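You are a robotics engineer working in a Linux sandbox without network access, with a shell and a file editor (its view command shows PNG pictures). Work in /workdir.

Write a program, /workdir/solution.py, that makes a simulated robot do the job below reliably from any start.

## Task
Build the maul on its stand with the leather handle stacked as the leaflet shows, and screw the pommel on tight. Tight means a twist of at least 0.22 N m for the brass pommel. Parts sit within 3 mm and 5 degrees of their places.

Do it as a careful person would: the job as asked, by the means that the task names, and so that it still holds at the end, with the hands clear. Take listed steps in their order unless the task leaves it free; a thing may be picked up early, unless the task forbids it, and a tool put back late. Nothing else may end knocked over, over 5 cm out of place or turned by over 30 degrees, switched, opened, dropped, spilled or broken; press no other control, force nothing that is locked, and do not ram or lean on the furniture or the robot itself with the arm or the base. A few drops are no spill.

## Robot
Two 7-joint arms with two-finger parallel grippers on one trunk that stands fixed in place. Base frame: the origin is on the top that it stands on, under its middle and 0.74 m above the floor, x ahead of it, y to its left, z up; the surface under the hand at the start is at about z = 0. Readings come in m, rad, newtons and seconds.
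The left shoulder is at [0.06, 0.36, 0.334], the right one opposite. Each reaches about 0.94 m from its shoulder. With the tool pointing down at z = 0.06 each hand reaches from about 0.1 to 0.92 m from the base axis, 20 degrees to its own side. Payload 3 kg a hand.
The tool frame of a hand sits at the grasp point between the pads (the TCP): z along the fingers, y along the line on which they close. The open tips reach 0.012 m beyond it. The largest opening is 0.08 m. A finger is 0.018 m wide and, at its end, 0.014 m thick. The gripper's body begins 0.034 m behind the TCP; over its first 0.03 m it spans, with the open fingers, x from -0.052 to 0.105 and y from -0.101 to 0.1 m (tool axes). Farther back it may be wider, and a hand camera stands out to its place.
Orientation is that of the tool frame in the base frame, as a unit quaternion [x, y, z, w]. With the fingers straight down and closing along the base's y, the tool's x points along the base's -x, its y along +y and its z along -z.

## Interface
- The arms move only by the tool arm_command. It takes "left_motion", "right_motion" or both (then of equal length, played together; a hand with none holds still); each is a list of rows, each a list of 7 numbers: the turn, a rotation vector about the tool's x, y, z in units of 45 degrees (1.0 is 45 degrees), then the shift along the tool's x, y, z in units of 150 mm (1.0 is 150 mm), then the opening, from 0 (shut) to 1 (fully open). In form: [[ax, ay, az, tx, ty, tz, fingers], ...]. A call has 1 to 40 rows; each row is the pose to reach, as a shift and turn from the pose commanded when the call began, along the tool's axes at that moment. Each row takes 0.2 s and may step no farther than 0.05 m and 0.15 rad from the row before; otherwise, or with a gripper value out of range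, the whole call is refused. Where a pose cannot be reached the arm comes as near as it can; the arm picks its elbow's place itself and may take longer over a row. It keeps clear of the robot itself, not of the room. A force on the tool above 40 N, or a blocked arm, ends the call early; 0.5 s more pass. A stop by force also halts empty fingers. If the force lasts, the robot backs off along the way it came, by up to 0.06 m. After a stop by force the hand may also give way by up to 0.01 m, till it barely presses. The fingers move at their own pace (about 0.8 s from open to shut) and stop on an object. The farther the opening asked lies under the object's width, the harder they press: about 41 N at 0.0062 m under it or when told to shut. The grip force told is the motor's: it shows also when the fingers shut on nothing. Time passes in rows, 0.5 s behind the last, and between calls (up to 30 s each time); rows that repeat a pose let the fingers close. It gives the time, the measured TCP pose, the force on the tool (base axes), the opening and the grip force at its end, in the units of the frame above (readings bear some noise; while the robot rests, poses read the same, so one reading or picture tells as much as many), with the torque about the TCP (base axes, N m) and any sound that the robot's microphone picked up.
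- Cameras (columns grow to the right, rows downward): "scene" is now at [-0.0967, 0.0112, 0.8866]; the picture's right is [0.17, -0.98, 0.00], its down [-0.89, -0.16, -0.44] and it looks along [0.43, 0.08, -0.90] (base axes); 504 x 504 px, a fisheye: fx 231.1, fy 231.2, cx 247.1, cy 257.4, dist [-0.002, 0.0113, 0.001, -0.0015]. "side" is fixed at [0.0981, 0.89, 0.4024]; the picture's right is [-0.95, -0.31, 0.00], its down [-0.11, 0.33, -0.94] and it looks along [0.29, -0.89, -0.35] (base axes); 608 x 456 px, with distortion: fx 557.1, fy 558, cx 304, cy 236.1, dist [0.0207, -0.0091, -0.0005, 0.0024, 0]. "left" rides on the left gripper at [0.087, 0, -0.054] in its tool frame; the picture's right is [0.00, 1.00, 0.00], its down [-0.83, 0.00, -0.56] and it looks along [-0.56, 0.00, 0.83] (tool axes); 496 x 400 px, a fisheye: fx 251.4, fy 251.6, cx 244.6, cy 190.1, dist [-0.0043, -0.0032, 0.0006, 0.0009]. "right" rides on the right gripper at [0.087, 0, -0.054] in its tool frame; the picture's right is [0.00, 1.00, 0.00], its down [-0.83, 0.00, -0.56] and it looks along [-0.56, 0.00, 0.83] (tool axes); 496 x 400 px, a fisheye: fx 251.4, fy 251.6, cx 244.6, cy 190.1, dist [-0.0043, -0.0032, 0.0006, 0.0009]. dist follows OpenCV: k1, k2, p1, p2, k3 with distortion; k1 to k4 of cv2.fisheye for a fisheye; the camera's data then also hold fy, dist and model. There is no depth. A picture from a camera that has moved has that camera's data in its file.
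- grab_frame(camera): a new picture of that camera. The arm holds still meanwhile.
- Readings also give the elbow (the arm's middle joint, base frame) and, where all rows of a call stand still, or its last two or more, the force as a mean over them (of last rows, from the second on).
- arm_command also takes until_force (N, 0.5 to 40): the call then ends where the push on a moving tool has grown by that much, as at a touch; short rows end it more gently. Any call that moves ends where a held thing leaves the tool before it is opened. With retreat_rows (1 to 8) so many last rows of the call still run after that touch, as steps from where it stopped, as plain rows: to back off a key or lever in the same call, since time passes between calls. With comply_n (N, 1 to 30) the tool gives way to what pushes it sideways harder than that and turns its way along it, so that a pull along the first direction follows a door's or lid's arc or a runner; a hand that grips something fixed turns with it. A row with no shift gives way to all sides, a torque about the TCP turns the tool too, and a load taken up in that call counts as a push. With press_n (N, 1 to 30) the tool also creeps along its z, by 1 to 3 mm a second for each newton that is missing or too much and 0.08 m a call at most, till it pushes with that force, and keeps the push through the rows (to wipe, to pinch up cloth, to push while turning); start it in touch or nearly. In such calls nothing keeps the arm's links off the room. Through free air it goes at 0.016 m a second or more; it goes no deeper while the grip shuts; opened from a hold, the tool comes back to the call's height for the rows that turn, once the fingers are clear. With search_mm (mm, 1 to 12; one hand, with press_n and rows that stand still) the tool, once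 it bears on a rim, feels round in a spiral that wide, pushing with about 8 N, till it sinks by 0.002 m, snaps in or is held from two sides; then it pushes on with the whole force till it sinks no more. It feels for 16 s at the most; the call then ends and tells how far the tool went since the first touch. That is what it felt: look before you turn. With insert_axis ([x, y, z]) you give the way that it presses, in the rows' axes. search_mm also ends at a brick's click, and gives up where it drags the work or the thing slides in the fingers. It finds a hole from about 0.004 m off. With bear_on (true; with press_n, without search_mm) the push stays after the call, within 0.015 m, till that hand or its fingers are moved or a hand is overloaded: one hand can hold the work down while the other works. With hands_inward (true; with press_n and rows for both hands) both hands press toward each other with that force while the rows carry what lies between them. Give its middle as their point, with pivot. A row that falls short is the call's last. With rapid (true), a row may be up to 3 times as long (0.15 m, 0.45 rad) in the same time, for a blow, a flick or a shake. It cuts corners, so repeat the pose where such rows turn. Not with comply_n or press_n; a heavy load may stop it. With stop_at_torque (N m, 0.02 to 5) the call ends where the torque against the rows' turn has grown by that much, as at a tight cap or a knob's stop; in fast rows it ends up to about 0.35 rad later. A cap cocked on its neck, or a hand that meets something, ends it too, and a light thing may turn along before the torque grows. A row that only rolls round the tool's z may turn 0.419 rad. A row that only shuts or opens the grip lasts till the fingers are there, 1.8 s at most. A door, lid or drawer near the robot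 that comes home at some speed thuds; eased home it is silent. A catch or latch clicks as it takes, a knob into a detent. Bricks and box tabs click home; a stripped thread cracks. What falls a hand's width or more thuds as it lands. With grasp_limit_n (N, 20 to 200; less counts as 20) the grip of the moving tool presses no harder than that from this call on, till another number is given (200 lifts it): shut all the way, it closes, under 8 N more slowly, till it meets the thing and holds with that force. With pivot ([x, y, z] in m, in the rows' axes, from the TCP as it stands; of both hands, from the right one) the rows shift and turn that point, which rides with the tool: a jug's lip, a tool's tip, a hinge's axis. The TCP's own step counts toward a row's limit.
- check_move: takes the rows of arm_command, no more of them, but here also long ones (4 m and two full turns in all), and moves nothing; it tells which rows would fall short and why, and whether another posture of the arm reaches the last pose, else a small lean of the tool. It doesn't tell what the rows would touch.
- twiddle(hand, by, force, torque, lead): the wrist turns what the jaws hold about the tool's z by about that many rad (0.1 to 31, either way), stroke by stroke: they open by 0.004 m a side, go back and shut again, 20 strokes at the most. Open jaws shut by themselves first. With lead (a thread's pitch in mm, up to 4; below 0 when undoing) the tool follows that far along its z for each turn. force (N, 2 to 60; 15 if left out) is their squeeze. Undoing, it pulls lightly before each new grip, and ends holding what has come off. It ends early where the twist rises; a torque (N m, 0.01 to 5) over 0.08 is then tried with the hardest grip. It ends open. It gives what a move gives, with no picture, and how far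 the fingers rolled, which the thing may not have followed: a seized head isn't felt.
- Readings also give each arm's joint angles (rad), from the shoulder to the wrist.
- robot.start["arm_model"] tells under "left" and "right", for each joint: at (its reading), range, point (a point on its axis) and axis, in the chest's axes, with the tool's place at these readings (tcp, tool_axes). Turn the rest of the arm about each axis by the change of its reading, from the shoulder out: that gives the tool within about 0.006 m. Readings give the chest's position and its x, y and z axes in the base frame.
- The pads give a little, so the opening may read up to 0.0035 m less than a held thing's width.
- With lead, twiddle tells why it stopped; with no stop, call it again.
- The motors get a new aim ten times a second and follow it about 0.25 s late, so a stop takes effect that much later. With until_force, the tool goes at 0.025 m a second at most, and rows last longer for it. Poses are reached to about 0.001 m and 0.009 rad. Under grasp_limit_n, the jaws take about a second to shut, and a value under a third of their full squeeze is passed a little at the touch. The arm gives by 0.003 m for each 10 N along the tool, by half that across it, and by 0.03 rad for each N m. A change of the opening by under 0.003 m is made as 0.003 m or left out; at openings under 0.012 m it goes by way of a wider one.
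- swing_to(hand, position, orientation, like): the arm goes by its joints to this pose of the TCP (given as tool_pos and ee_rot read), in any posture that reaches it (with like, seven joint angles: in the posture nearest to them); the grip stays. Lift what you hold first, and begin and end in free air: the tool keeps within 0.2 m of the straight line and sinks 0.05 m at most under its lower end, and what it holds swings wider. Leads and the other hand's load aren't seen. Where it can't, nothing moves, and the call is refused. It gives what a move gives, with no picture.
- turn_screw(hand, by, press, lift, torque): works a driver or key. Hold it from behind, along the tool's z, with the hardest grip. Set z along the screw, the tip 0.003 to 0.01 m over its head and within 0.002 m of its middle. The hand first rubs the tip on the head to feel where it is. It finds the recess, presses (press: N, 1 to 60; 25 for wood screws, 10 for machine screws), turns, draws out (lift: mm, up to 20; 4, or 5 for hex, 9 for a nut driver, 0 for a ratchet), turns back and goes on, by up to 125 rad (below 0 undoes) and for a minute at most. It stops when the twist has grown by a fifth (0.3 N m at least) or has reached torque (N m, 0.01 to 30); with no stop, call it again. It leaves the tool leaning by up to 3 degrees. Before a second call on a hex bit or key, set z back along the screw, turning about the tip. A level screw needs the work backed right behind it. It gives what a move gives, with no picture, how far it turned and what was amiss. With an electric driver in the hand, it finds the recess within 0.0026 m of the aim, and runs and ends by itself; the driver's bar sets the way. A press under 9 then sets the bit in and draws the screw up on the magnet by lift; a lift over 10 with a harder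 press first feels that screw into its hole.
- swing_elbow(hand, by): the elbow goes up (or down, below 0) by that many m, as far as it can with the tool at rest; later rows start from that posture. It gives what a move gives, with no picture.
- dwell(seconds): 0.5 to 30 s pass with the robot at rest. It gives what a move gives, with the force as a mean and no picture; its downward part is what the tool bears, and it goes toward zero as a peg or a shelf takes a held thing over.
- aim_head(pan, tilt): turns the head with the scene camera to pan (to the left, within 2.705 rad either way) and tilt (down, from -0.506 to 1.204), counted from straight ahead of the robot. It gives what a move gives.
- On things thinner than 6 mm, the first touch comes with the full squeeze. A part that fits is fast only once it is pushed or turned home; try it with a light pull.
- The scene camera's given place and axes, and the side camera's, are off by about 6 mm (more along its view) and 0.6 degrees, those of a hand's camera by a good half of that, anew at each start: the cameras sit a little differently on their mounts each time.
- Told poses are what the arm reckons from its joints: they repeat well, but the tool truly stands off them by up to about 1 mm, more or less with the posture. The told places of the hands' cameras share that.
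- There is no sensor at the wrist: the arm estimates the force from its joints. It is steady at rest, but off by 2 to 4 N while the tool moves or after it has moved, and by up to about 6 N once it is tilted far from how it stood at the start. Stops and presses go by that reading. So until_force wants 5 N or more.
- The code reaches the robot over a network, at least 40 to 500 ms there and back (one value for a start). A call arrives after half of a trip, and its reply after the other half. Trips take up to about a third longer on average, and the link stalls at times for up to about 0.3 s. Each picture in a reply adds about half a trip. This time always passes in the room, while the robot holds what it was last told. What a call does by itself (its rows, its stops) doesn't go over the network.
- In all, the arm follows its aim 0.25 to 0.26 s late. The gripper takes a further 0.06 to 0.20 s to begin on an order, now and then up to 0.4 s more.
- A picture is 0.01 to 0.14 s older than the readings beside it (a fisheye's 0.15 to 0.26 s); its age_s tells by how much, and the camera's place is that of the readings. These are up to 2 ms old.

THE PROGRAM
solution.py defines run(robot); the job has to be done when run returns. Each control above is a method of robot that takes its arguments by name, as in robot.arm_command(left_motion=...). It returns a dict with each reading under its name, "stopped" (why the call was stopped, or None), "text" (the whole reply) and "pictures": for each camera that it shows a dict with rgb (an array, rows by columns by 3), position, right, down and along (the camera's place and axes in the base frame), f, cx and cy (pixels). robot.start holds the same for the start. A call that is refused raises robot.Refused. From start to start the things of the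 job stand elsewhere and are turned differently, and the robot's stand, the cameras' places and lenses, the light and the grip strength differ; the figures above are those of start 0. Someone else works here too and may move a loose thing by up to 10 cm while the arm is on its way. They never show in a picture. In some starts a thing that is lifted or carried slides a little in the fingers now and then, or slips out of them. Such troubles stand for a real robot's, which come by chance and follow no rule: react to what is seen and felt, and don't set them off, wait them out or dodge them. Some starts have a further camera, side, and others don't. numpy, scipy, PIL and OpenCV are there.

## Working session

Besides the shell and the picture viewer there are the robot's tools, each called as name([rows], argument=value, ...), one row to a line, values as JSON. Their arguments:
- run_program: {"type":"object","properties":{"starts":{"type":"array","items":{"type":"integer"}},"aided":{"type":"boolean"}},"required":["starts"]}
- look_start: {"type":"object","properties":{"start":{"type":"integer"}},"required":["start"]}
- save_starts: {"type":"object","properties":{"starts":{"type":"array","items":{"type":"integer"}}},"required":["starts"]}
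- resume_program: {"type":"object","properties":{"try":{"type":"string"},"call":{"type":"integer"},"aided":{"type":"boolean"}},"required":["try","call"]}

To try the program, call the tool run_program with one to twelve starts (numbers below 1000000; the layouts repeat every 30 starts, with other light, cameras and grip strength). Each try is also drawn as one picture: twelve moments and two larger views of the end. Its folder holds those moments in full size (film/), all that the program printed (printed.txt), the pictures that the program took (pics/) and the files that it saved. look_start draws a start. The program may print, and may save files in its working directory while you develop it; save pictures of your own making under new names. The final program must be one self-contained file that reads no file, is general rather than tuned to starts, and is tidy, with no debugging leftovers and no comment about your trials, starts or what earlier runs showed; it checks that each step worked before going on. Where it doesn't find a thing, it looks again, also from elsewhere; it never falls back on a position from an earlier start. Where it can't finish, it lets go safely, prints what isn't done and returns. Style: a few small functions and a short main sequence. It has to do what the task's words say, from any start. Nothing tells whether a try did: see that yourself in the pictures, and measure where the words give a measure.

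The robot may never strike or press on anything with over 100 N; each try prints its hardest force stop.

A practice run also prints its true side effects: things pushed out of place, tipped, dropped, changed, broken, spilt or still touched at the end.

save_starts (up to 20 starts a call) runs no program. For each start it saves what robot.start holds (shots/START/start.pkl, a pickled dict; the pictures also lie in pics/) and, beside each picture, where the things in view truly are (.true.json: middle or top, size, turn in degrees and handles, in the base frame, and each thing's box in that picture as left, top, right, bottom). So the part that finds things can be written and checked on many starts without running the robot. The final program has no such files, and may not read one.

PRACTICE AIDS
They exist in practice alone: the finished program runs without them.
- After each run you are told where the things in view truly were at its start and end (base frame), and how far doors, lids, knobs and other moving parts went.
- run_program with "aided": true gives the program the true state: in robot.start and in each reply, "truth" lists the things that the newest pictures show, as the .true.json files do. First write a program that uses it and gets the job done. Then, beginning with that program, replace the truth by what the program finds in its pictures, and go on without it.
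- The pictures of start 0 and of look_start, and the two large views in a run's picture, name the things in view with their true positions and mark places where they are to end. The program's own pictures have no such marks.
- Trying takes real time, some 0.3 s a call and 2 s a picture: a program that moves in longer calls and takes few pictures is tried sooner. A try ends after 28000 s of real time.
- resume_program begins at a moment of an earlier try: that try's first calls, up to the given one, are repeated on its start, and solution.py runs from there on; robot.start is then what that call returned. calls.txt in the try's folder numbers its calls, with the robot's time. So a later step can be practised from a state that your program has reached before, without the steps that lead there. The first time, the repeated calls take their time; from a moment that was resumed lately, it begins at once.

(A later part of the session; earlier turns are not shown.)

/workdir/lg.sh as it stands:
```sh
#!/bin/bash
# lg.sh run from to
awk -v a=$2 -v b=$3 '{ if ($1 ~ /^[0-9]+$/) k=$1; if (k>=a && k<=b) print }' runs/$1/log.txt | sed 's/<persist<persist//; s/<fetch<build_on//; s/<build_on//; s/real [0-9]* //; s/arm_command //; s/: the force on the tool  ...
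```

run_program(starts=[207,240,241,242,243,244,218,210], aided=true)

```text
start 207: the program ran to its end; ended at 757 s after 457 calls; force stops 0; side effects: none; picture: runs/041_start207/film.png
truly, at the start (base frame, m): maul stand middle [0.257, -0.024, 0.013], turned -31.0 degrees; maul rod middle [0.354, 0.391, 0.113], turned -123.0 degrees; maul head middle [0.398, 0.292, 0.041], turned 64.0 degrees; brass bolster middle [0.315, 0.198, 0.015], turned -6.0 degrees; black leather disc middle [0.033, -0.206, 0.006], turned 129.0 degrees; turquoise leather spacer middle [0.2, 0.36, 0.02], turned -87.0 degrees; tan leather disc middle [0.334, -0.419, 0.015], turned 2.0 degrees; natural leather disc middle [0.207, 0.22, 0.015], turned -87.0 degrees; red leather spacer middle [0.21, -0.18, 0.02], turned -90.0 degrees; tan leather disc middle [0.346, 0.465, 0.015], turned 37.0 degrees; red leather spacer middle [0.28, -0.39, 0.02], turned -90.0 degrees; natural leather disc middle [0.367, -0.177, 0.015], turned -81.0 degrees; tan leather disc middle [0.121, -0.22, 0.006], turned -29.0 degrees; turquoise leather spacer middle [0.28, -0.32, 0.02], turned -90.0 degrees; black leather disc middle [0.205, 0.444, 0.015], turned 37.0 degrees; steel washer middle [0.21, -0.25, 0.019], turned -90.0 degrees
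truly, at the end (base frame, m): maul stand middle [0.257, -0.024, 0.013], turned -31.0 degrees; maul rod middle [0.257, -0.024, 0.122], turned -148.0 degrees; maul head middle [0.256, -0.025, 0.062], turned 17.0 degrees; brass bolster middle [0.257, -0.025, 0.102], turned -34.0 degrees; black leather disc middle [0.257, -0.024, 0.206], turned 99.0 degrees; turquoise leather spacer middle [0.257, -0.025, 0.122], turned -100.0 degrees; tan leather disc middle [0.257, -0.024, 0.189], turned 0.0 degrees; natural leather disc middle [0.257, -0.024, 0.177], turned -30.0 degrees; red leather spacer middle [0.257, -0.025, 0.151], turned -74.0 degrees; tan leather disc middle [0.256, -0.025, 0.131], turned -4.0 degrees; red leather spacer middle [0.257, -0.024, 0.168], turned -27.0 degrees; natural leather disc middle [0.256, -0.025, 0.143], turned -93.0 degrees; tan leather disc middle [0.256, -0.025, 0.16], turned -86.0 degrees; turquoise leather spacer middle [0.257, -0.025, 0.197], turned -76.0 degrees; black leather disc middle [0.257, -0.025, 0.114], turned -4.0 degrees; steel washer middle [0.257, -0.024, 0.213], turned -100.0 degrees
267 the natural disc is not where it was; trying again
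455 The maul is built and its pommel is tight.
calls 457 real 1147 cpu 97

start 240: the program ran to its end; ended at 1012 s after 594 calls; force stops 0; side effects: none; picture: runs/041_start240/film.png
truly, at the start (base frame, m): maul stand middle [0.351, 0.009, 0.013], turned -153.0 degrees; maul rod middle [0.348, 0.41, 0.113], turned 13.0 degrees; maul head middle [0.396, 0.223, 0.044], turned 44.0 degrees; brass bolster middle [0.42, 0.302, 0.015], turned -80.0 degrees; black leather disc middle [0.161, -0.158, 0.006], turned 16.0 degrees; turquoise leather spacer middle [0.251, 0.349, 0.02], turned -91.0 degrees; tan leather disc middle [0.407, -0.202, 0.015], turned -15.0 degrees; natural leather disc middle [0.25, 0.209, 0.015], turned -91.0 degrees; red leather spacer middle [0.26, -0.18, 0.02], turned -90.0 degrees; tan leather disc middle [0.421, 0.403, 0.015], turned 78.0 degrees; red leather spacer middle [0.33, -0.39, 0.02], turned -90.0 degrees; natural leather disc middle [0.369, -0.15, 0.015], turned 174.0 degrees; tan leather disc middle [0.165, -0.251, 0.006], turned 180.0 degrees; turquoise leather spacer middle [0.33, -0.32, 0.02], turned -90.0 degrees; black leather disc middle [0.273, 0.414, 0.015], turned -57.0 degrees; steel washer middle [0.26, -0.25, 0.019], turned -90.0 degrees
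truly, at the end (base frame, m): maul stand middle [0.351, 0.009, 0.013], turned -153.0 degrees; maul rod middle [0.351, 0.009, 0.122], turned -29.0 degrees; maul head middle [0.351, 0.009, 0.062], turned 16.0 degrees; brass bolster middle [0.351, 0.009, 0.102], turned -118.0 degrees; black leather disc middle [0.351, 0.009, 0.206], turned -45.0 degrees; turquoise leather spacer middle [0.351, 0.009, 0.122], turned -70.0 degrees; tan leather disc middle [0.351, 0.009, 0.189], turned -15.0 degrees; natural leather disc middle [0.351, 0.009, 0.143], turned -46.0 degrees; red leather spacer middle [0.351, 0.009, 0.151], turned -104.0 degrees; tan leather disc middle [0.351, 0.009, 0.131], turned -16.0 degrees; red leather spacer middle [0.351, 0.009, 0.168], turned -30.0 degrees; natural leather disc middle [0.351, 0.009, 0.177], turned 160.0 degrees; tan leather disc middle [0.351, 0.009, 0.16], turned 132.0 degrees; turquoise leather spacer middle [0.351, 0.009, 0.197], turned -75.0 degrees; black leather disc middle [0.351, 0.009, 0.114], turned -98.0 degrees; steel washer middle [0.351, 0.009, 0.213], turned 2.0 degrees
107 probe: dropped head on the rod; trying again
132 the left arm cannot get there; trying again
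160 the head is not where it was; trying again
266 probe: dropped tan disc on the rod; trying again
467 the washer slipped out of the fingers; trying again
511 probe: dropped washer on the rod; trying again
592 The maul is built and its pommel is tight.
calls 594 real 1298 cpu 144

start 241: the program ran to its end; ended at 737 s after 482 calls; force stops 0; side effects: none; picture: runs/041_start241/film.png
truly, at the start (base frame, m): maul stand middle [0.33, 0.07, 0.013], turned 62.0 degrees; maul rod middle [0.416, 0.5, 0.113], turned -25.0 degrees; maul head middle [0.365, 0.345, 0.044], turned -90.0 degrees; brass bolster middle [0.443, 0.316, 0.014], turned -94.0 degrees; black leather disc middle [0.214, -0.241, 0.013], turned -90.0 degrees; turquoise leather spacer middle [0.26, 0.41, 0.02], turned -90.0 degrees; tan leather disc middle [0.354, -0.222, 0.015], turned 1.0 degrees; natural leather disc middle [0.3, 0.466, 0.015], turned 47.0 degrees; red leather spacer middle [0.26, -0.13, 0.02], turned -90.0 degrees; tan leather disc middle [0.29, 0.527, 0.012], turned -76.0 degrees; red leather spacer middle [0.33, -0.34, 0.02], turned -90.0 degrees; natural leather disc middle [0.398, -0.129, 0.015], turned 100.0 degrees; tan leather disc middle [0.144, -0.192, 0.006], turned 83.0 degrees; turquoise leather spacer middle [0.33, -0.27, 0.02], turned -90.0 degrees; black leather disc middle [0.435, 0.426, 0.015], turned 124.0 degrees; steel washer middle [0.26, -0.2, 0.019], turned -90.0 degrees
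truly, at the end (base frame, m): maul stand middle [0.33, 0.07, 0.013], turned 62.0 degrees; maul rod middle [0.33, 0.07, 0.122], turned -55.0 degrees; maul head middle [0.33, 0.07, 0.062], turned -148.0 degrees; brass bolster middle [0.33, 0.07, 0.102], turned -88.0 degrees; black leather disc middle [0.33, 0.07, 0.114], turned -97.0 degrees; turquoise leather spacer middle [0.33, 0.07, 0.122], turned -111.0 degrees; tan leather disc middle [0.33, 0.07, 0.189], turned -27.0 degrees; natural leather disc middle [0.33, 0.07, 0.177], turned 50.0 degrees; red leather spacer middle [0.33, 0.07, 0.151], turned -146.0 degrees; tan leather disc middle [0.33, 0.071, 0.16], turned -86.0 degrees; red leather spacer middle [0.329, 0.07, 0.168], turned -116.0 degrees; natural leather disc middle [0.33, 0.07, 0.143], turned 94.0 degrees; tan leather disc middle [0.33, 0.07, 0.131], turned 5.0 degrees; turquoise leather spacer middle [0.33, 0.07, 0.197], turned -87.0 degrees; black leather disc middle [0.33, 0.07, 0.206], turned 67.0 degrees; steel washer middle [0.33, 0.07, 0.213], turned -113.0 degrees
105 probe: dropped bolster on the rod; trying again
232 probe: dropped red spacer on the rod; trying again
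417 probe: dropped pommel on the rod; trying again
480 The maul is built and its pommel is tight.
calls 482 real 1120 cpu 101

start 242: the program ran to its end; ended at 796 s after 525 calls; force stops 0; side effects: none; picture: runs/041_start242/film.png
truly, at the start (base frame, m): maul stand middle [0.322, 0.042, 0.013], turned -176.0 degrees; maul rod middle [0.331, 0.44, 0.113], turned 57.0 degrees; maul head middle [0.359, 0.353, 0.044], turned -90.0 degrees; brass bolster middle [0.392, 0.282, 0.015], turned -42.0 degrees; black leather disc middle [0.161, -0.138, 0.006], turned 103.0 degrees; turquoise leather spacer middle [0.255, 0.419, 0.02], turned -90.0 degrees; tan leather disc middle [0.416, -0.375, 0.015], turned 165.0 degrees; natural leather disc middle [0.254, 0.279, 0.015], turned -90.0 degrees; red leather spacer middle [0.26, -0.13, 0.02], turned -90.0 degrees; tan leather disc middle [0.422, 0.45, 0.015], turned 30.0 degrees; red leather spacer middle [0.33, -0.34, 0.02], turned -90.0 degrees; natural leather disc middle [0.365, -0.139, 0.015], turned 150.0 degrees; tan leather disc middle [0.171, -0.21, 0.006], turned -81.0 degrees; turquoise leather spacer middle [0.33, -0.27, 0.02], turned -90.0 degrees; black leather disc middle [0.22, 0.495, 0.015], turned -16.0 degrees; steel washer middle [0.26, -0.2, 0.019], turned -90.0 degrees
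truly, at the end (base frame, m): maul stand middle [0.322, 0.042, 0.013], turned -176.0 degrees; maul rod middle [0.322, 0.042, 0.122], turned -173.0 degrees; maul head middle [0.322, 0.041, 0.062], turned -131.0 degrees; brass bolster middle [0.322, 0.041, 0.102], turned -20.0 degrees; black leather disc middle [0.322, 0.041, 0.206], turned 82.0 degrees; turquoise leather spacer middle [0.322, 0.041, 0.197], turned -97.0 degrees; tan leather disc middle [0.322, 0.041, 0.131], turned 170.0 degrees; natural leather disc middle [0.322, 0.041, 0.177], turned -67.0 degrees; red leather spacer middle [0.322, 0.041, 0.151], turned -123.0 degrees; tan leather disc middle [0.322, 0.041, 0.189], turned -7.0 degrees; red leather spacer middle [0.322, 0.042, 0.168], turned -81.0 degrees; natural leather disc middle [0.322, 0.042, 0.143], turned 154.0 degrees; tan leather disc middle [0.322, 0.042, 0.16], turned -130.0 degrees; turquoise leather spacer middle [0.322, 0.041, 0.122], turned -94.0 degrees; black leather disc middle [0.322, 0.041, 0.114], turned -14.0 degrees; steel washer middle [0.322, 0.041, 0.213], turned -127.0 degrees
63 the left hand fell short; trying again
169 probe: dropped black disc on the rod; trying again
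213 probe: dropped turquoise spacer on the rod; trying again
278 probe: dropped natural disc on the rod; trying again
523 The maul is built and its pommel is tight.
calls 525 real 1162 cpu 131

start 243: the program ran to its end; ended at 753 s after 479 calls; force stops 0; side effects: none; picture: runs/041_start243/film.png
truly, at the start (base frame, m): maul stand middle [0.297, -0.068, 0.013], turned 85.0 degrees; maul rod middle [0.581, 0.258, 0.014], turned 177.0 degrees; maul head middle [0.373, 0.165, 0.044], turned -2.0 degrees; brass bolster middle [0.353, 0.414, 0.015], turned 64.0 degrees; black leather disc middle [0.149, -0.199, 0.006], turned -14.0 degrees; turquoise leather spacer middle [0.26, 0.31, 0.02], turned -90.0 degrees; tan leather disc middle [0.439, -0.328, 0.015], turned -175.0 degrees; natural leather disc middle [0.254, 0.414, 0.015], turned -7.0 degrees; red leather spacer middle [0.26, -0.23, 0.02], turned -90.0 degrees; tan leather disc middle [0.439, 0.327, 0.015], turned -69.0 degrees; red leather spacer middle [0.33, -0.44, 0.02], turned -90.0 degrees; natural leather disc middle [0.412, -0.251, 0.015], turned -141.0 degrees; tan leather disc middle [0.235, -0.37, 0.015], turned -61.0 degrees; turquoise leather spacer middle [0.33, -0.37, 0.02], turned -90.0 degrees; black leather disc middle [0.279, 0.359, 0.015], turned 3.0 degrees; steel washer middle [0.26, -0.3, 0.019], turned -90.0 degrees
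truly, at the end (base frame, m): maul stand middle [0.297, -0.068, 0.013], turned 85.0 degrees; maul rod middle [0.297, -0.068, 0.122], turned 88.0 degrees; maul head middle [0.297, -0.068, 0.062], turned -4.0 degrees; brass bolster middle [0.297, -0.068, 0.102], turned 56.0 degrees; black leather disc middle [0.296, -0.068, 0.206], turned -36.0 degrees; turquoise leather spacer middle [0.297, -0.068, 0.122], turned -77.0 degrees; tan leather disc middle [0.297, -0.068, 0.16], turned -76.0 degrees; natural leather disc middle [0.296, -0.069, 0.143], turned -7.0 degrees; red leather spacer middle [0.297, -0.069, 0.151], turned -47.0 degrees; tan leather disc middle [0.297, -0.069, 0.131], turned -116.0 degrees; red leather spacer middle [0.297, -0.068, 0.168], turned -81.0 degrees; natural leather disc middle [0.297, -0.068, 0.177], turned -89.0 degrees; tan leather disc middle [0.297, -0.068, 0.189], turned 7.0 degrees; turquoise leather spacer middle [0.296, -0.068, 0.197], turned -36.0 degrees; black leather disc middle [0.297, -0.068, 0.114], turned 0.0 degrees; steel washer middle [0.296, -0.068, 0.213], turned -96.0 degrees
253 the tan disc slipped out of the fingers; trying again
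477 The maul is built and its pommel is tight.
calls 479 real 1135 cpu 90

start 244: the program ran to its end; ended at 352 s after 155 calls; force stops 0; side effects: none; picture: runs/041_start244/film.png
truly, at the start (base frame, m): maul stand middle [0.33, 0.012, 0.013], turned 1.0 degrees; maul rod middle [0.353, 0.368, 0.113], turned 98.0 degrees; maul head middle [0.395, 0.516, 0.044], turned -171.0 degrees; brass bolster middle [0.376, 0.253, 0.015], turned 26.0 degrees; black leather disc middle [0.16, -0.119, 0.006], turned -51.0 degrees; turquoise leather spacer middle [0.256, 0.419, 0.02], turned -89.0 degrees; tan leather disc middle [0.344, -0.133, 0.015], turned 30.0 degrees; natural leather disc middle [0.44, 0.436, 0.014], turned -74.0 degrees; red leather spacer middle [0.259, -0.138, 0.02], turned -90.0 degrees; tan leather disc middle [0.262, 0.51, 0.015], turned -116.0 degrees; red leather spacer middle [0.329, -0.348, 0.02], turned -90.0 degrees; natural leather disc middle [0.407, -0.133, 0.015], turned 109.0 degrees; tan leather disc middle [0.207, -0.24, 0.011], turned -3.0 degrees; turquoise leather spacer middle [0.329, -0.278, 0.02], turned -90.0 degrees; black leather disc middle [0.257, 0.349, 0.015], turned -89.0 degrees; steel washer middle [0.259, -0.208, 0.019], turned -90.0 degrees
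truly, at the end (base frame, m): maul stand middle [0.33, 0.012, 0.013], turned 1.0 degrees; maul rod middle [0.223, 0.037, 0.023], turned 167.0 degrees; maul head middle [0.395, 0.516, 0.044], turned -171.0 degrees; brass bolster middle [0.376, 0.253, 0.015], turned 26.0 degrees; black leather disc middle [0.16, -0.119, 0.006], turned -51.0 degrees; turquoise leather spacer middle [0.256, 0.419, 0.02], turned -89.0 degrees; tan leather disc middle [0.344, -0.133, 0.015], turned 30.0 degrees; natural leather disc middle [0.44, 0.436, 0.014], turned -74.0 degrees; red leather spacer middle [0.259, -0.138, 0.02], turned -90.0 degrees; tan leather disc middle [0.262, 0.51, 0.015], turned -116.0 degrees; red leather spacer middle [0.329, -0.348, 0.02], turned -90.0 degrees; natural leather disc middle [0.407, -0.133, 0.015], turned 109.0 degrees; tan leather disc middle [0.207, -0.24, 0.011], turned -3.0 degrees; turquoise leather spacer middle [0.329, -0.278, 0.02], turned -90.0 degrees; black leather disc middle [0.257, 0.349, 0.015], turned -89.0 degrees; steel washer middle [0.259, -0.208, 0.019], turned -90.0 degrees
62 the left hand fell short; trying again
106 the rod slipped out of the fingers; trying again
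131 no rod in view; trying again
154 no rod in view
154 giving up. Not done: rod, head, bolster, black disc, turquoise spacer, tan disc, natural disc, red spacer, tan disc, red spacer, natural disc, tan disc, turquoise spacer, black disc, washer, pommel, tightening the pommel
calls 155 real 472 cpu 128

start 218: the program ran to its end; ended at 782 s after 489 calls; force stops 0; side effects: none; picture: runs/041_start218/film.png
truly, at the start (base frame, m): maul stand middle [0.353, 0.069, 0.013], turned -118.0 degrees; maul rod middle [0.581, 0.376, 0.014], turned -3.0 degrees; maul head middle [0.34, 0.49, 0.044], turned 21.0 degrees; brass bolster middle [0.373, 0.411, 0.015], turned -47.0 degrees; black leather disc middle [0.132, -0.251, 0.006], turned 167.0 degrees; turquoise leather spacer middle [0.26, 0.41, 0.02], turned -90.0 degrees; tan leather disc middle [0.39, -0.121, 0.015], turned -137.0 degrees; natural leather disc middle [0.362, 0.326, 0.015], turned 81.0 degrees; red leather spacer middle [0.26, -0.13, 0.02], turned -90.0 degrees; tan leather disc middle [0.387, 0.241, 0.015], turned -166.0 degrees; red leather spacer middle [0.33, -0.34, 0.02], turned -90.0 degrees; natural leather disc middle [0.446, -0.21, 0.013], turned 159.0 degrees; tan leather disc middle [0.261, -0.283, 0.015], turned -123.0 degrees; turquoise leather spacer middle [0.33, -0.27, 0.02], turned -90.0 degrees; black leather disc middle [0.207, 0.423, 0.011], turned -179.0 degrees; steel washer middle [0.26, -0.2, 0.019], turned -90.0 degrees
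truly, at the end (base frame, m): maul stand middle [0.353, 0.069, 0.013], turned -118.0 degrees; maul rod middle [0.353, 0.069, 0.122], turned 5.0 degrees; maul head middle [0.353, 0.069, 0.062], turned 7.0 degrees; brass bolster middle [0.353, 0.069, 0.102], turned -101.0 degrees; black leather disc middle [0.353, 0.069, 0.206], turned 79.0 degrees; turquoise leather spacer middle [0.353, 0.07, 0.122], turned -117.0 degrees; tan leather disc middle [0.353, 0.069, 0.16], turned -127.0 degrees; natural leather disc middle [0.353, 0.069, 0.143], turned 21.0 degrees; red leather spacer middle [0.353, 0.069, 0.151], turned -129.0 degrees; tan leather disc middle [0.353, 0.069, 0.131], turned -168.0 degrees; red leather spacer middle [0.353, 0.069, 0.168], turned -56.0 degrees; natural leather disc middle [0.353, 0.069, 0.177], turned 94.0 degrees; tan leather disc middle [0.353, 0.069, 0.189], turned -179.0 degrees; turquoise leather spacer middle [0.353, 0.069, 0.197], turned -102.0 degrees; black leather disc middle [0.353, 0.07, 0.114], turned 100.0 degrees; steel washer middle [0.353, 0.069, 0.213], turned -103.0 degrees
97 the rod slipped out of the fingers; trying again
487 The maul is built and its pommel is tight.
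calls 489 real 1107 cpu 107

start 210: the program ran to its end; ended at 694 s after 409 calls; force stops 0; side effects: none; picture: runs/041_start210/film.png
truly, at the start (base frame, m): maul stand middle [0.351, 0.009, 0.013], turned -153.0 degrees; maul rod middle [0.348, 0.41, 0.113], turned 13.0 degrees; maul head middle [0.396, 0.222, 0.044], turned 44.0 degrees; brass bolster middle [0.42, 0.302, 0.015], turned -80.0 degrees; black leather disc middle [0.161, -0.158, 0.006], turned 16.0 degrees; turquoise leather spacer middle [0.251, 0.349, 0.02], turned -91.0 degrees; tan leather disc middle [0.407, -0.202, 0.015], turned -15.0 degrees; natural leather disc middle [0.25, 0.209, 0.015], turned -91.0 degrees; red leather spacer middle [0.26, -0.18, 0.02], turned -90.0 degrees; tan leather disc middle [0.421, 0.403, 0.015], turned 78.0 degrees; red leather spacer middle [0.33, -0.39, 0.02], turned -90.0 degrees; natural leather disc middle [0.369, -0.15, 0.015], turned 174.0 degrees; tan leather disc middle [0.165, -0.251, 0.006], turned 180.0 degrees; turquoise leather spacer middle [0.33, -0.32, 0.02], turned -90.0 degrees; black leather disc middle [0.273, 0.414, 0.015], turned -57.0 degrees; steel washer middle [0.26, -0.25, 0.019], turned -90.0 degrees
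truly, at the end (base frame, m): maul stand middle [0.351, 0.009, 0.013], turned -153.0 degrees; maul rod middle [0.351, 0.009, 0.122], turned -30.0 degrees; maul head middle [0.351, 0.009, 0.062], turned 17.0 degrees; brass bolster middle [0.351, 0.009, 0.102], turned -108.0 degrees; black leather disc middle [0.352, 0.009, 0.114], turned -49.0 degrees; turquoise leather spacer middle [0.351, 0.009, 0.122], turned -49.0 degrees; tan leather disc middle [0.352, 0.009, 0.16], turned 17.0 degrees; natural leather disc middle [0.352, 0.009, 0.177], turned -59.0 degrees; red leather spacer middle [0.352, 0.009, 0.151], turned -118.0 degrees; tan leather disc middle [0.352, 0.009, 0.131], turned 41.0 degrees; red leather spacer middle [0.351, 0.009, 0.168], turned -59.0 degrees; natural leather disc middle [0.352, 0.009, 0.143], turned -139.0 degrees; tan leather disc middle [0.352, 0.009, 0.189], turned 136.0 degrees; turquoise leather spacer middle [0.352, 0.009, 0.197], turned -89.0 degrees; black leather disc middle [0.352, 0.009, 0.206], turned -85.0 degrees; steel washer middle [0.352, 0.009, 0.213], turned -104.0 degrees
407 The maul is built and its pommel is tight.
calls 409 real 1093 cpu 80
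```

```bash
cd /workdir && for s in 207 240 241 242 243 244 218 210; do echo == $s; grep -E "NOTE.*(measure|prior).*\[(rod|head|pommel)|lowered rod" runs/041_start$s/log.txt | sed 's/\[stand.*//' | cut -c1-150; done; echo; ./lg.sh 041_start244 50 64 200;  ./lg.sh 041_start244 86 108 200; ./lg.sh 041_start242 52 64 200
```

```text
== 207
   NOTE 65 measure left [rod p[ 0.3049 -0.0395  0.0654] tilt0.0 sc0.56 err[ 0.1  0.6 -0.9]] 
   NOTE 65 prior [rod p[ 0.3046 -0.0398  0.0652] tilt0.2 sc0.88 err[ 0.3  0.5 -0.7]]
   NOTE 68 lowered rod [-0.03  -0.549 19.338] [ 0.1  0.6 -1. ]
   NOTE 88 measure left [head p[ 0.3119 -0.0249  0.24  ] tilt0.4 sc0.63 err[-0.8  0.1 -1. ]] 
   NOTE 88 prior [head p[ 0.3119 -0.025   0.2398] tilt0.2 sc0.96 err[-0.9  0.2 -0.8]]
   NOTE 414 measure right [pommel p[ 0.2991 -0.0059  0.2396] tilt2.7 sc0.60] 
   NOTE 414 prior [pommel p[ 0.2983 -0.0063  0.2397] tilt0.0 sc0.77]
== 240
   NOTE 63 measure left [rod p[ 0.3901 -0.017   0.057 ] tilt1.1 sc0.49 err[  0.3   0.4 -16.5]] 
   NOTE 63 prior [rod p[ 0.3934 -0.0182  0.065 ] tilt0.2 sc0.82 err[ -1.2   0.5 -24.5]]
   NOTE 66 lowered rod [ 0.614  0.085 29.572] [ 0.2 -1.  -2.9]
   NOTE 68 lowered rod [ 0.314 -0.015 28.472] [ 0.5 -1.8 -2.8]
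   NOTE 70 lowered rod [ 0.914  0.585 28.672] [-0.1 -0.8 -4.2]
   NOTE 72 lowered rod [-0.886  0.885 28.472] [-0.8 -0.6 -3.6]
   NOTE 74 lowered rod [-0.386  0.185 28.172] [-0.1 -0.5 -1.6]
   NOTE 76 lowered rod [-1.286 -1.015 27.872] [-0.8 -0.8 -2.8]
   NOTE 78 lowered rod [ 0.814 -1.215 28.572] [ 0.7 -0.5 -3.1]
   NOTE 80 lowered rod [-0.386 -0.015 28.672] [ 0.2 -0.7 -2.7]
   NOTE 84 measure left [rod p[ 0.3968 -0.0203  0.0622] tilt1.4 sc0.51 err[ 0.4  1.2 -0.6]] 
   NOTE 84 prior [rod p[ 0.3929 -0.0192  0.0652] tilt0.1 sc0.49 err[ 2.1  1.1 -3.7]]
   NOTE 87 lowered rod [ 0.479 -0.611 19.005] [-1.1  0.2 -1.6]
   NOTE 103 measure left [head p[ 0.398  -0.0216  0.2297] tilt0.2 sc0.59 err[-1.   0.6  0.3]] 
   NOTE 103 prior [head p[ 0.3979 -0.0215  0.2402] tilt0.3 sc0.94 err[ -0.8   0.6 -10.2]]
   NOTE 551 measure right [pommel p[0.3915 0.0344 0.2388] tilt1.7 sc0.55] 
   NOTE 551 prior [pommel p[0.3906 0.0338 0.2398] tilt0.2 sc0.83]
== 241
   NOTE 62 measure left [rod p[0.3787 0.0578 0.0526] tilt0.1 sc0.58 err[ 2.   0.3 -4.1]] 
   NOTE 62 prior [rod p[0.3788 0.0584 0.065 ] tilt0.2 sc0.84 err[  1.9  -0.3 -16.5]]
   NOTE 65 lowered rod [ 0.206 -0.175 22.583] [-0.1  0.1 -2.6]
   NOTE 81 measure left [head p[0.3587 0.023  0.2302] tilt0.1 sc0.70 err[ 0.3 -0.  -1.2]] 
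   NOTE 81 prior [head p[0.3586 0.0232 0.2401] tilt0.1 sc0.97 err[  0.3  -0.2 -11.1]]
   NOTE 413 measure right [pommel p[0.3766 0.0821 0.2397] tilt1.5 sc0.56] 
   NOTE 413 prior [pommel p[0.3759 0.0819 0.2398] tilt0.3 sc0.82]
== 242
   NOTE 62 measure left [rod p[ 0.3492 -0.0052  0.0634] tilt1.0 sc0.41 err[  0.6   0.5 -21.8]] 
   NOTE 62 prior [rod p[0.3492 0.0002 0.0654] tilt0.2 sc0.89 err[  0.1  -3.3 -23.9]]
   NOTE 107 measure left [rod p[ 0.311  -0.0094  0.0437] tilt0.7 sc0.58 err[ 0.6  0.2 -2.2]] 
   NOTE 107 prior [rod p[ 0.3121 -0.008   0.0648] tilt0.3 sc0.80 err[ -0.4  -0.4 -23.3]]
   NOTE 110 lowered rod [ 0.875  0.183 21.168] [ 0.5  2.7 -1.3]
   NOTE 126 measure left [head p[0.3629 0.0054 0.2289] tilt0.2 sc0.63 err[ 1.1  0.7 -0.9]] 
   NOTE 126 prior [head p[0.3628 0.0053 0.2397] tilt0.1 sc0.91 err[  1.2   0.6 -11.7]]
   NOTE 480 measure right [pommel p[0.3423 0.0851 0.2365] tilt6.0 sc0.51] 
   NOTE 480 prior [pommel p[0.3417 0.0837 0.2404] tilt0.3 sc0.86]
== 243
   NOTE 80 measure right [rod p[ 0.3454 -0.0732  0.0553] tilt0.3 sc0.50 err[ 1.3 -0.3 -8.8]] 
   NOTE 80 prior [rod p[ 0.3462 -0.0734  0.0653] tilt0.2 sc0.67 err[  0.6   0.2 -18.8]]
   NOTE 83 lowered rod [-0.114  0.073 26.633] [ 0.4 -0.2 -2.1]
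   NOTE 85 lowered rod [ 0.986  0.173 26.633] [ 1.  -0.2 -1. ]
   NOTE 87 lowered rod [ 0.386  0.273 27.033] [ 1.9  0.5 -2.6]
   NOTE 89 lowered rod [-0.714  1.573 26.733] [ 0.6  1.4 -3.3]
   NOTE 91 lowered rod [-0.914  0.073 26.933] [ 0.6 -0.2 -3.2]
   NOTE 93 lowered rod [-0.014 -0.627 27.133] [ 1.2  0.4 -1.7]
   NOTE 95 lowered rod [-0.014 -1.427 26.733] [ 2.3  0.8 -2.8]
   NOTE 97 lowered rod [-0.014 -0.227 27.033] [ 1.6 -0.7 -2.9]
   NOTE 101 measure right [rod p[ 0.3461 -0.0735  0.0578] tilt0.0 sc0.50 err[ 0.9 -0.6 -1.3]] 
   NOTE 101 prior [rod p[ 0.3461 -0.0734  0.0652] tilt0.1 sc0.50 err[ 0.8 -0.7 -8.7]]
   NOTE 104 lowered rod [ 0.741  0.526 19.221] [ 0.1 -0.8 -1.8]
   NOTE 121 measure left [head p[ 0.3518 -0.0737  0.2305] tilt0.1 sc0.66 err[ 0.3  0.7 -1.5]] 
   NOTE 121 prior [head p[ 0.3518 -0.0738  0.2396] tilt0.2 sc0.93 err[  0.3   0.8 -10.6]]
   NOTE 431 measure right [pommel p[ 0.342  -0.0515  0.2394] tilt1.4 sc0.55] 
   NOTE 431 prior [pommel p[ 0.3409 -0.0519  0.2403] tilt0.2 sc0.72]
== 244
   NOTE 61 measure left [rod p[ 0.3439 -0.0359  0.0582] tilt0.1 sc0.47 err[ -1.1  -1.1 -19.7]] 
   NOTE 61 prior [rod p[ 0.3422 -0.0352  0.0654] tilt0.3 sc0.78 err[  0.4  -1.5 -26.9]]
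== 218
   NOTE 135 measure right [rod p[0.4005 0.0801 0.0651] tilt0.2 sc0.54 err[ 0.2  1.8 -0.6]] 
   NOTE 135 prior [rod p[0.4004 0.0807 0.0652] tilt0.2 sc0.90 err[ 0.3  1.2 -0.7]]
   NOTE 138 lowered rod [ 0.562 -0.087 19.106] [-1.4 -0.3 -0.8]
   NOTE 155 measure left [head p[0.407  0.0543 0.2402] tilt0.3 sc0.62 err[ 0.1 -0.5 -1.2]] 
   NOTE 155 prior [head p[0.4069 0.0544 0.2396] tilt0.2 sc0.98 err[ 0.2 -0.5 -0.6]]
   NOTE 445 measure right [pommel p[0.3931 0.0924 0.2399] tilt1.7 sc0.54] 
   NOTE 445 prior [pommel p[0.3926 0.092  0.24  ] tilt0.3 sc0.77]
== 210
   NOTE 63 measure left [rod p[ 0.3956 -0.0162  0.0654] tilt0.4 sc0.49 err[-1.1 -0.  -1.9]] 
   NOTE 63 prior [rod p[ 0.3957 -0.0165  0.0654] tilt0.3 sc0.82 err[-1.2  0.2 -1.9]]
   NOTE 66 lowered rod [ 0.355  0.539 19.986] [-0.2  1.4 -0.9]
   NOTE 82 measure left [head p[ 0.3992 -0.0211  0.2402] tilt0.2 sc0.62 err[-0.3  0.2 -1.2]] 
   NOTE 82 prior [head p[ 0.399  -0.021   0.2403] tilt0.3 sc0.92 err[-0.2  0.1 -1.3]]
   NOTE 366 measure right [pommel p[0.3863 0.0411 0.2388] tilt1.5 sc0.54] 
   NOTE 366 prior [pommel p[0.3857 0.0406 0.2396] tilt0.2 sc0.84]

50 t=124.0 dwell right take_up<approach<pick<pick [0.4303, -0.3245, 0.4239] w 0.0801 F [-1.0, 0.3, -2.2] q   {'seconds': 0.5} 
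51 PIC left look<approach<pick<pick
52 t=126.2 left move<reach<approach<pick<pick [0.3768, 0.3783, 0.2685] w 0.0501 F [3.0, 0.1, -1.6] q    
53 PIC left look<approach<pick<pick
   NOTE 53 seen rod [rod p[0.3534 0.368  0.0106] tilt0.2 sc0.57 err[-0.6 -0.2 -1.1]] [rod p[0.3535 0.3682 0.0107] tilt0.1 sc0.78 err[-0.7 -0.4 -1.2]] 0.522
54 t=133.4 left move<reach<pick<pick [0.3675, 0.3744, 0.2504] w 0.0241 F [1.7, -0.7, -1.6] q    
55 t=135.7 left move<reach<pick<pick [0.3538, 0.3687, 0.2246] w 0.0241 F [2.8, 0.0, 0.4] q   {'until_force': 8} 
56 t=137.1 left grip<pick<pick [0.3539, 0.3689, 0.2247] w 0.0092 F [1.5, 0.6, 0.4] q    
57 t=138.6 left move<pick<pick [0.3674, 0.374, 0.2502] w 0.0092 F [0.2, -1.3, -3.7] q    
58 t=140.6 left move<pick<pick [0.3679, 0.374, 0.311] w 0.0092 F [1.1, -0.2, -4.4] q    
59 t=143.6 swing_to left swing_straight<swing<take_up<present<put_on<put_on [0.3442, -0.0358, 0.2542] w 0.0092 F [0.1, -1.3, -2.5] q [0.909, 0.211, 0.099, 1.962, -0.152, 1.482, -0.225]   
60 t=144.9 dwell right take_up<present<put_on<put_on [0.4304, -0.3243, 0.4239] w 0.0801 F [-1.4, 0.8, -1.9] q   {'seconds': 0.5} 
61 PIC left look<measure<put_on<put_on
   NOTE 61 measure left [rod p[ 0.3439 -0.0359  0.0582] tilt0.1 sc0.47 err[ -1.1  -1.1 -19.7]] [stand p[0.3306 0.0127 0.    ] tilt0.0 sc0.71 err[-0.6 -0.7  0.5]]
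   NOTE 61 prior [rod p[ 0.3422 -0.0352  0.0654] tilt0.3 sc0.78 err[  0.4  -1.5 -26.9]]
62 t=147.6 left move<reach<put_on<put_on [0.3311, 0.0119, 0.2406] w 0.0092 F [-1.0, -1.2, 11.3] q    
PRINT the left hand fell short; trying again
63 t=149.0 left move<let_go [0.3307, 0.0131, 0.2762] w 0.0092 F [0.6, 1.3, -3.4] q    
64 t=151.9 swing_to left swing_straight<swing<take_up<set_down<let_go [0.3765, 0.1737, 0.3243] w 0.0092 F [0.2, -1.7, -2.1] q [0.195, -0.178, 0.3, 2.246, 0.073, 1.634, -0.098]   
86 t=184.8 dwell right take_up<look_at<survey [0.2287, -0.1242, 0.3037] w 0.0801 F [-0.3, 0.0, -1.8] q   {'seconds': 0.5} 
87 PIC right look<look_at<survey
88 t=187.9 swing_to right swing_straight<swing<take_up<look_at<survey [0.5168, -0.0896, 0.2851] w 0.0801 F [-1.0, -0.1, -2.5] q [0.14, 0.316, 0.279, 1.78, 0.314, 1.58, 0.609]   
89 t=189.2 dwell right take_up<look_at<survey [0.5165, -0.0895, 0.2853] w 0.0801 F [-1.1, 0.0, -2.6] q   {'seconds': 0.5} 
90 PIC right look<look_at<survey
91 t=191.7 swing_to right swing_straight<swing<take_up<look_at<survey [0.5796, -0.3184, 0.3097] w 0.0801 F [-0.1, 0.2, -2.9] q [-0.297, 0.044, 0.319, 2.053, 0.178, 1.227, 0.738]   
92 t=193.0 dwell right take_up<look_at<survey [0.5799, -0.3174, 0.3096] w 0.0801 F [-0.3, 0.5, -2.6] q   {'seconds': 0.5} 
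93 PIC right look<look_at<survey
   NOTE 93 rolled black disc 0.35 0.296 [ 0.014 -0.031  0.017]
   NOTE 93 rolled tan disc 0.37 0.36 [0.674 0.492 0.016]
   NOTE 93 hollow False -0.23347408
   NOTE 93 rolled pommel 0.501 0.393 [ 0.393 -0.339  0.027]
   NOTE 93 hollow False -0.2365894
   NOTE 93 rolled pommel 0.48 0.415 [0.377 0.251 0.027]
   NOTE 93 hollow True -0.033325836
   NOTE 93 rolled pommel 0.42 0.393 [0.5   0.336 0.018]
   NOTE 93 rolled natural disc 0.514 0.382 [0.45  0.44  0.026]
94 t=219.1 swing_to right swing_straight<swing<take_up<approach<pick<pick [0.43, -0.3244, 0.4239] w 0.0801 F [0.3, 1.1, -2.2] q [-0.162, -0.401, 0.208, 2.199, 0.082, 1.635, 0.005]   
95 t=221.3 swing_to left swing_straight<swing<take_up<approach<pick<pick [0.4551, 0.3607, 0.2946] w 0.0403 F [-0.4, -2.6, 0.3] q [-0.098, -0.332, 0.005, 2.505, 0.241, 1.134, 0.857]   
96 t=222.7 dwell right take_up<approach<pick<pick [0.4304, -0.3244, 0.4238] w 0.0801 F [0.3, 0.8, -2.2] q   {'seconds': 0.5} 
97 PIC left look<approach<pick<pick
98 t=224.9 left move<reach<approach<pick<pick [0.5077, 0.346, 0.2648] w 0.0501 F [0.2, -0.1, -0.6] q    
99 PIC left look<approach<pick<pick
   NOTE 99 seen rod [rod p[0.5014 0.3341 0.0019] tilt0.1 sc0.47 err[-0.5 -0.2 -1.4]] [rod p[0.5009 0.3347 0.0021] tilt0.2 sc0.76 err[-0.2 -0.7 -1.6]] 0.447
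100 t=230.0 left move<reach<pick<pick [0.5053, 0.3415, 0.2443] w 0.0241 F [1.6, -0.1, -0.7] q    
101 t=232.2 left move<reach<pick<pick [0.5022, 0.334, 0.2165] w 0.0241 F [1.2, 0.1, 0.0] q   {'until_force': 8} 
102 t=233.7 left grip<pick<pick [0.5021, 0.3341, 0.2165] w 0.0092 F [0.3, 0.6, -0.8] q    
103 t=235.2 left move<pick<pick [0.505, 0.3409, 0.2444] w 0.0092 F [1.1, -0.1, -3.8] q    
104 t=237.3 left move<pick<pick [0.5058, 0.3413, 0.3051] w 0.0092 F [1.4, 2.0, -3.4] q    
105 t=239.2 swing_to left swing_straight<swing<take_up<present<put_on<put_on [0.411, 0.1884, 0.2894] w 0.0092 F [2.1, 0.3, -2.4] q [-0.105, -0.295, 0.386, 2.459, 0.466, 1.279, 0.794]   
106 t=241.1 swing_to left swing_straight<swing<take_up<present<put_on<put_on [0.3724, 0.0378, 0.2552] w 0.0 F [0.6, 1.0, 0.0] q [0.072, -0.18, 0.642, 2.431, 0.424, 0.988, 0.981]   stopped (left hand):
PRINT the rod slipped out of the fingers; trying again
107 t=242.7 left grip<let_go [0.3725, 0.038, 0.2551] w 0.0504 F [0.7, 0.9, 0.0] q    
108 t=244.2 left move<raise_hands<let_go [0.3724, 0.0375, 0.2848] w 0.0504 F [0.9, -0.5, -0.3] q    
52 t=102.3 left move<reach<approach<pick<pick [0.3571, 0.4379, 0.2664] w 0.0499 F [0.9, 3.7, -0.4] q    
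53 PIC left look<approach<pick<pick
   NOTE 53 seen rod [rod p[0.3306 0.4395 0.01  ] tilt0.2 sc0.58 err[ 0.1  0.6 -0.5]] [rod p[0.3305 0.4394 0.0114] tilt0.3 sc0.89 err[ 0.   0.6 -1.9]] 0.529
54 t=109.7 left move<reach<pick<pick [0.3457, 0.4383, 0.2479] w 0.024 F [0.7, 1.3, 1.7] q    
55 t=111.6 left move<reach<pick<pick [0.3313, 0.4401, 0.2222] w 0.024 F [-0.4, 0.8, 1.0] q   {'until_force': 8} 
56 t=112.8 left grip<pick<pick [0.3313, 0.4401, 0.2222] w 0.0092 F [-0.1, 0.4, 0.6] q    
57 t=113.9 left move<pick<pick [0.3466, 0.4378, 0.2476] w 0.0092 F [-1.3, 2.2, -1.6] q    
58 t=115.7 left move<pick<pick [0.3456, 0.4388, 0.3077] w 0.0092 F [-0.5, 1.7, -3.8] q    
59 t=118.0 swing_to left swing_straight<swing<take_up<present<put_on<put_on [0.4348, 0.2819, 0.2873] w 0.0092 F [-2.5, 3.4, -0.6] q [-0.082, -0.119, 0.337, 2.281, -0.084, 1.501, -0.017]   
60 t=119.5 swing_to left swing_straight<swing<take_up<present<put_on<put_on [0.3476, -0.0002, 0.2543] w 0.0092 F [2.8, 3.0, -1.6] q [0.283, 0.178, 0.658, 2.051, -0.133, 1.471, 0.012]   
61 t=120.6 dwell right take_up<present<put_on<put_on [0.4297, -0.3242, 0.4236] w 0.08 F [0.1, 0.4, -0.7] q   {'seconds': 0.5} 
62 PIC left look<measure<put_on<put_on
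   NOTE 62 measure left [rod p[ 0.3492 -0.0052  0.0634] tilt1.0 sc0.41 err[  0.6   0.5 -21.8]] [stand p[0.3212 0.0414 0.    ] tilt0.0 sc0.67 err[0.8 0.6 0.5]]
   NOTE 62 prior [rod p[0.3492 0.0002 0.0654] tilt0.2 sc0.89 err[  0.1  -3.3 -23.9]]
63 t=122.5 left move<reach<put_on<put_on [0.3216, 0.0421, 0.2363] w 0.0095 F [-2.9, 1.8, 13.7] q    
PRINT the left hand fell short; trying again
64 t=124.4 left move<let_go [0.3218, 0.0424, 0.2703] w 0.0093 F [0.3, 2.1, -1.2] q    
```

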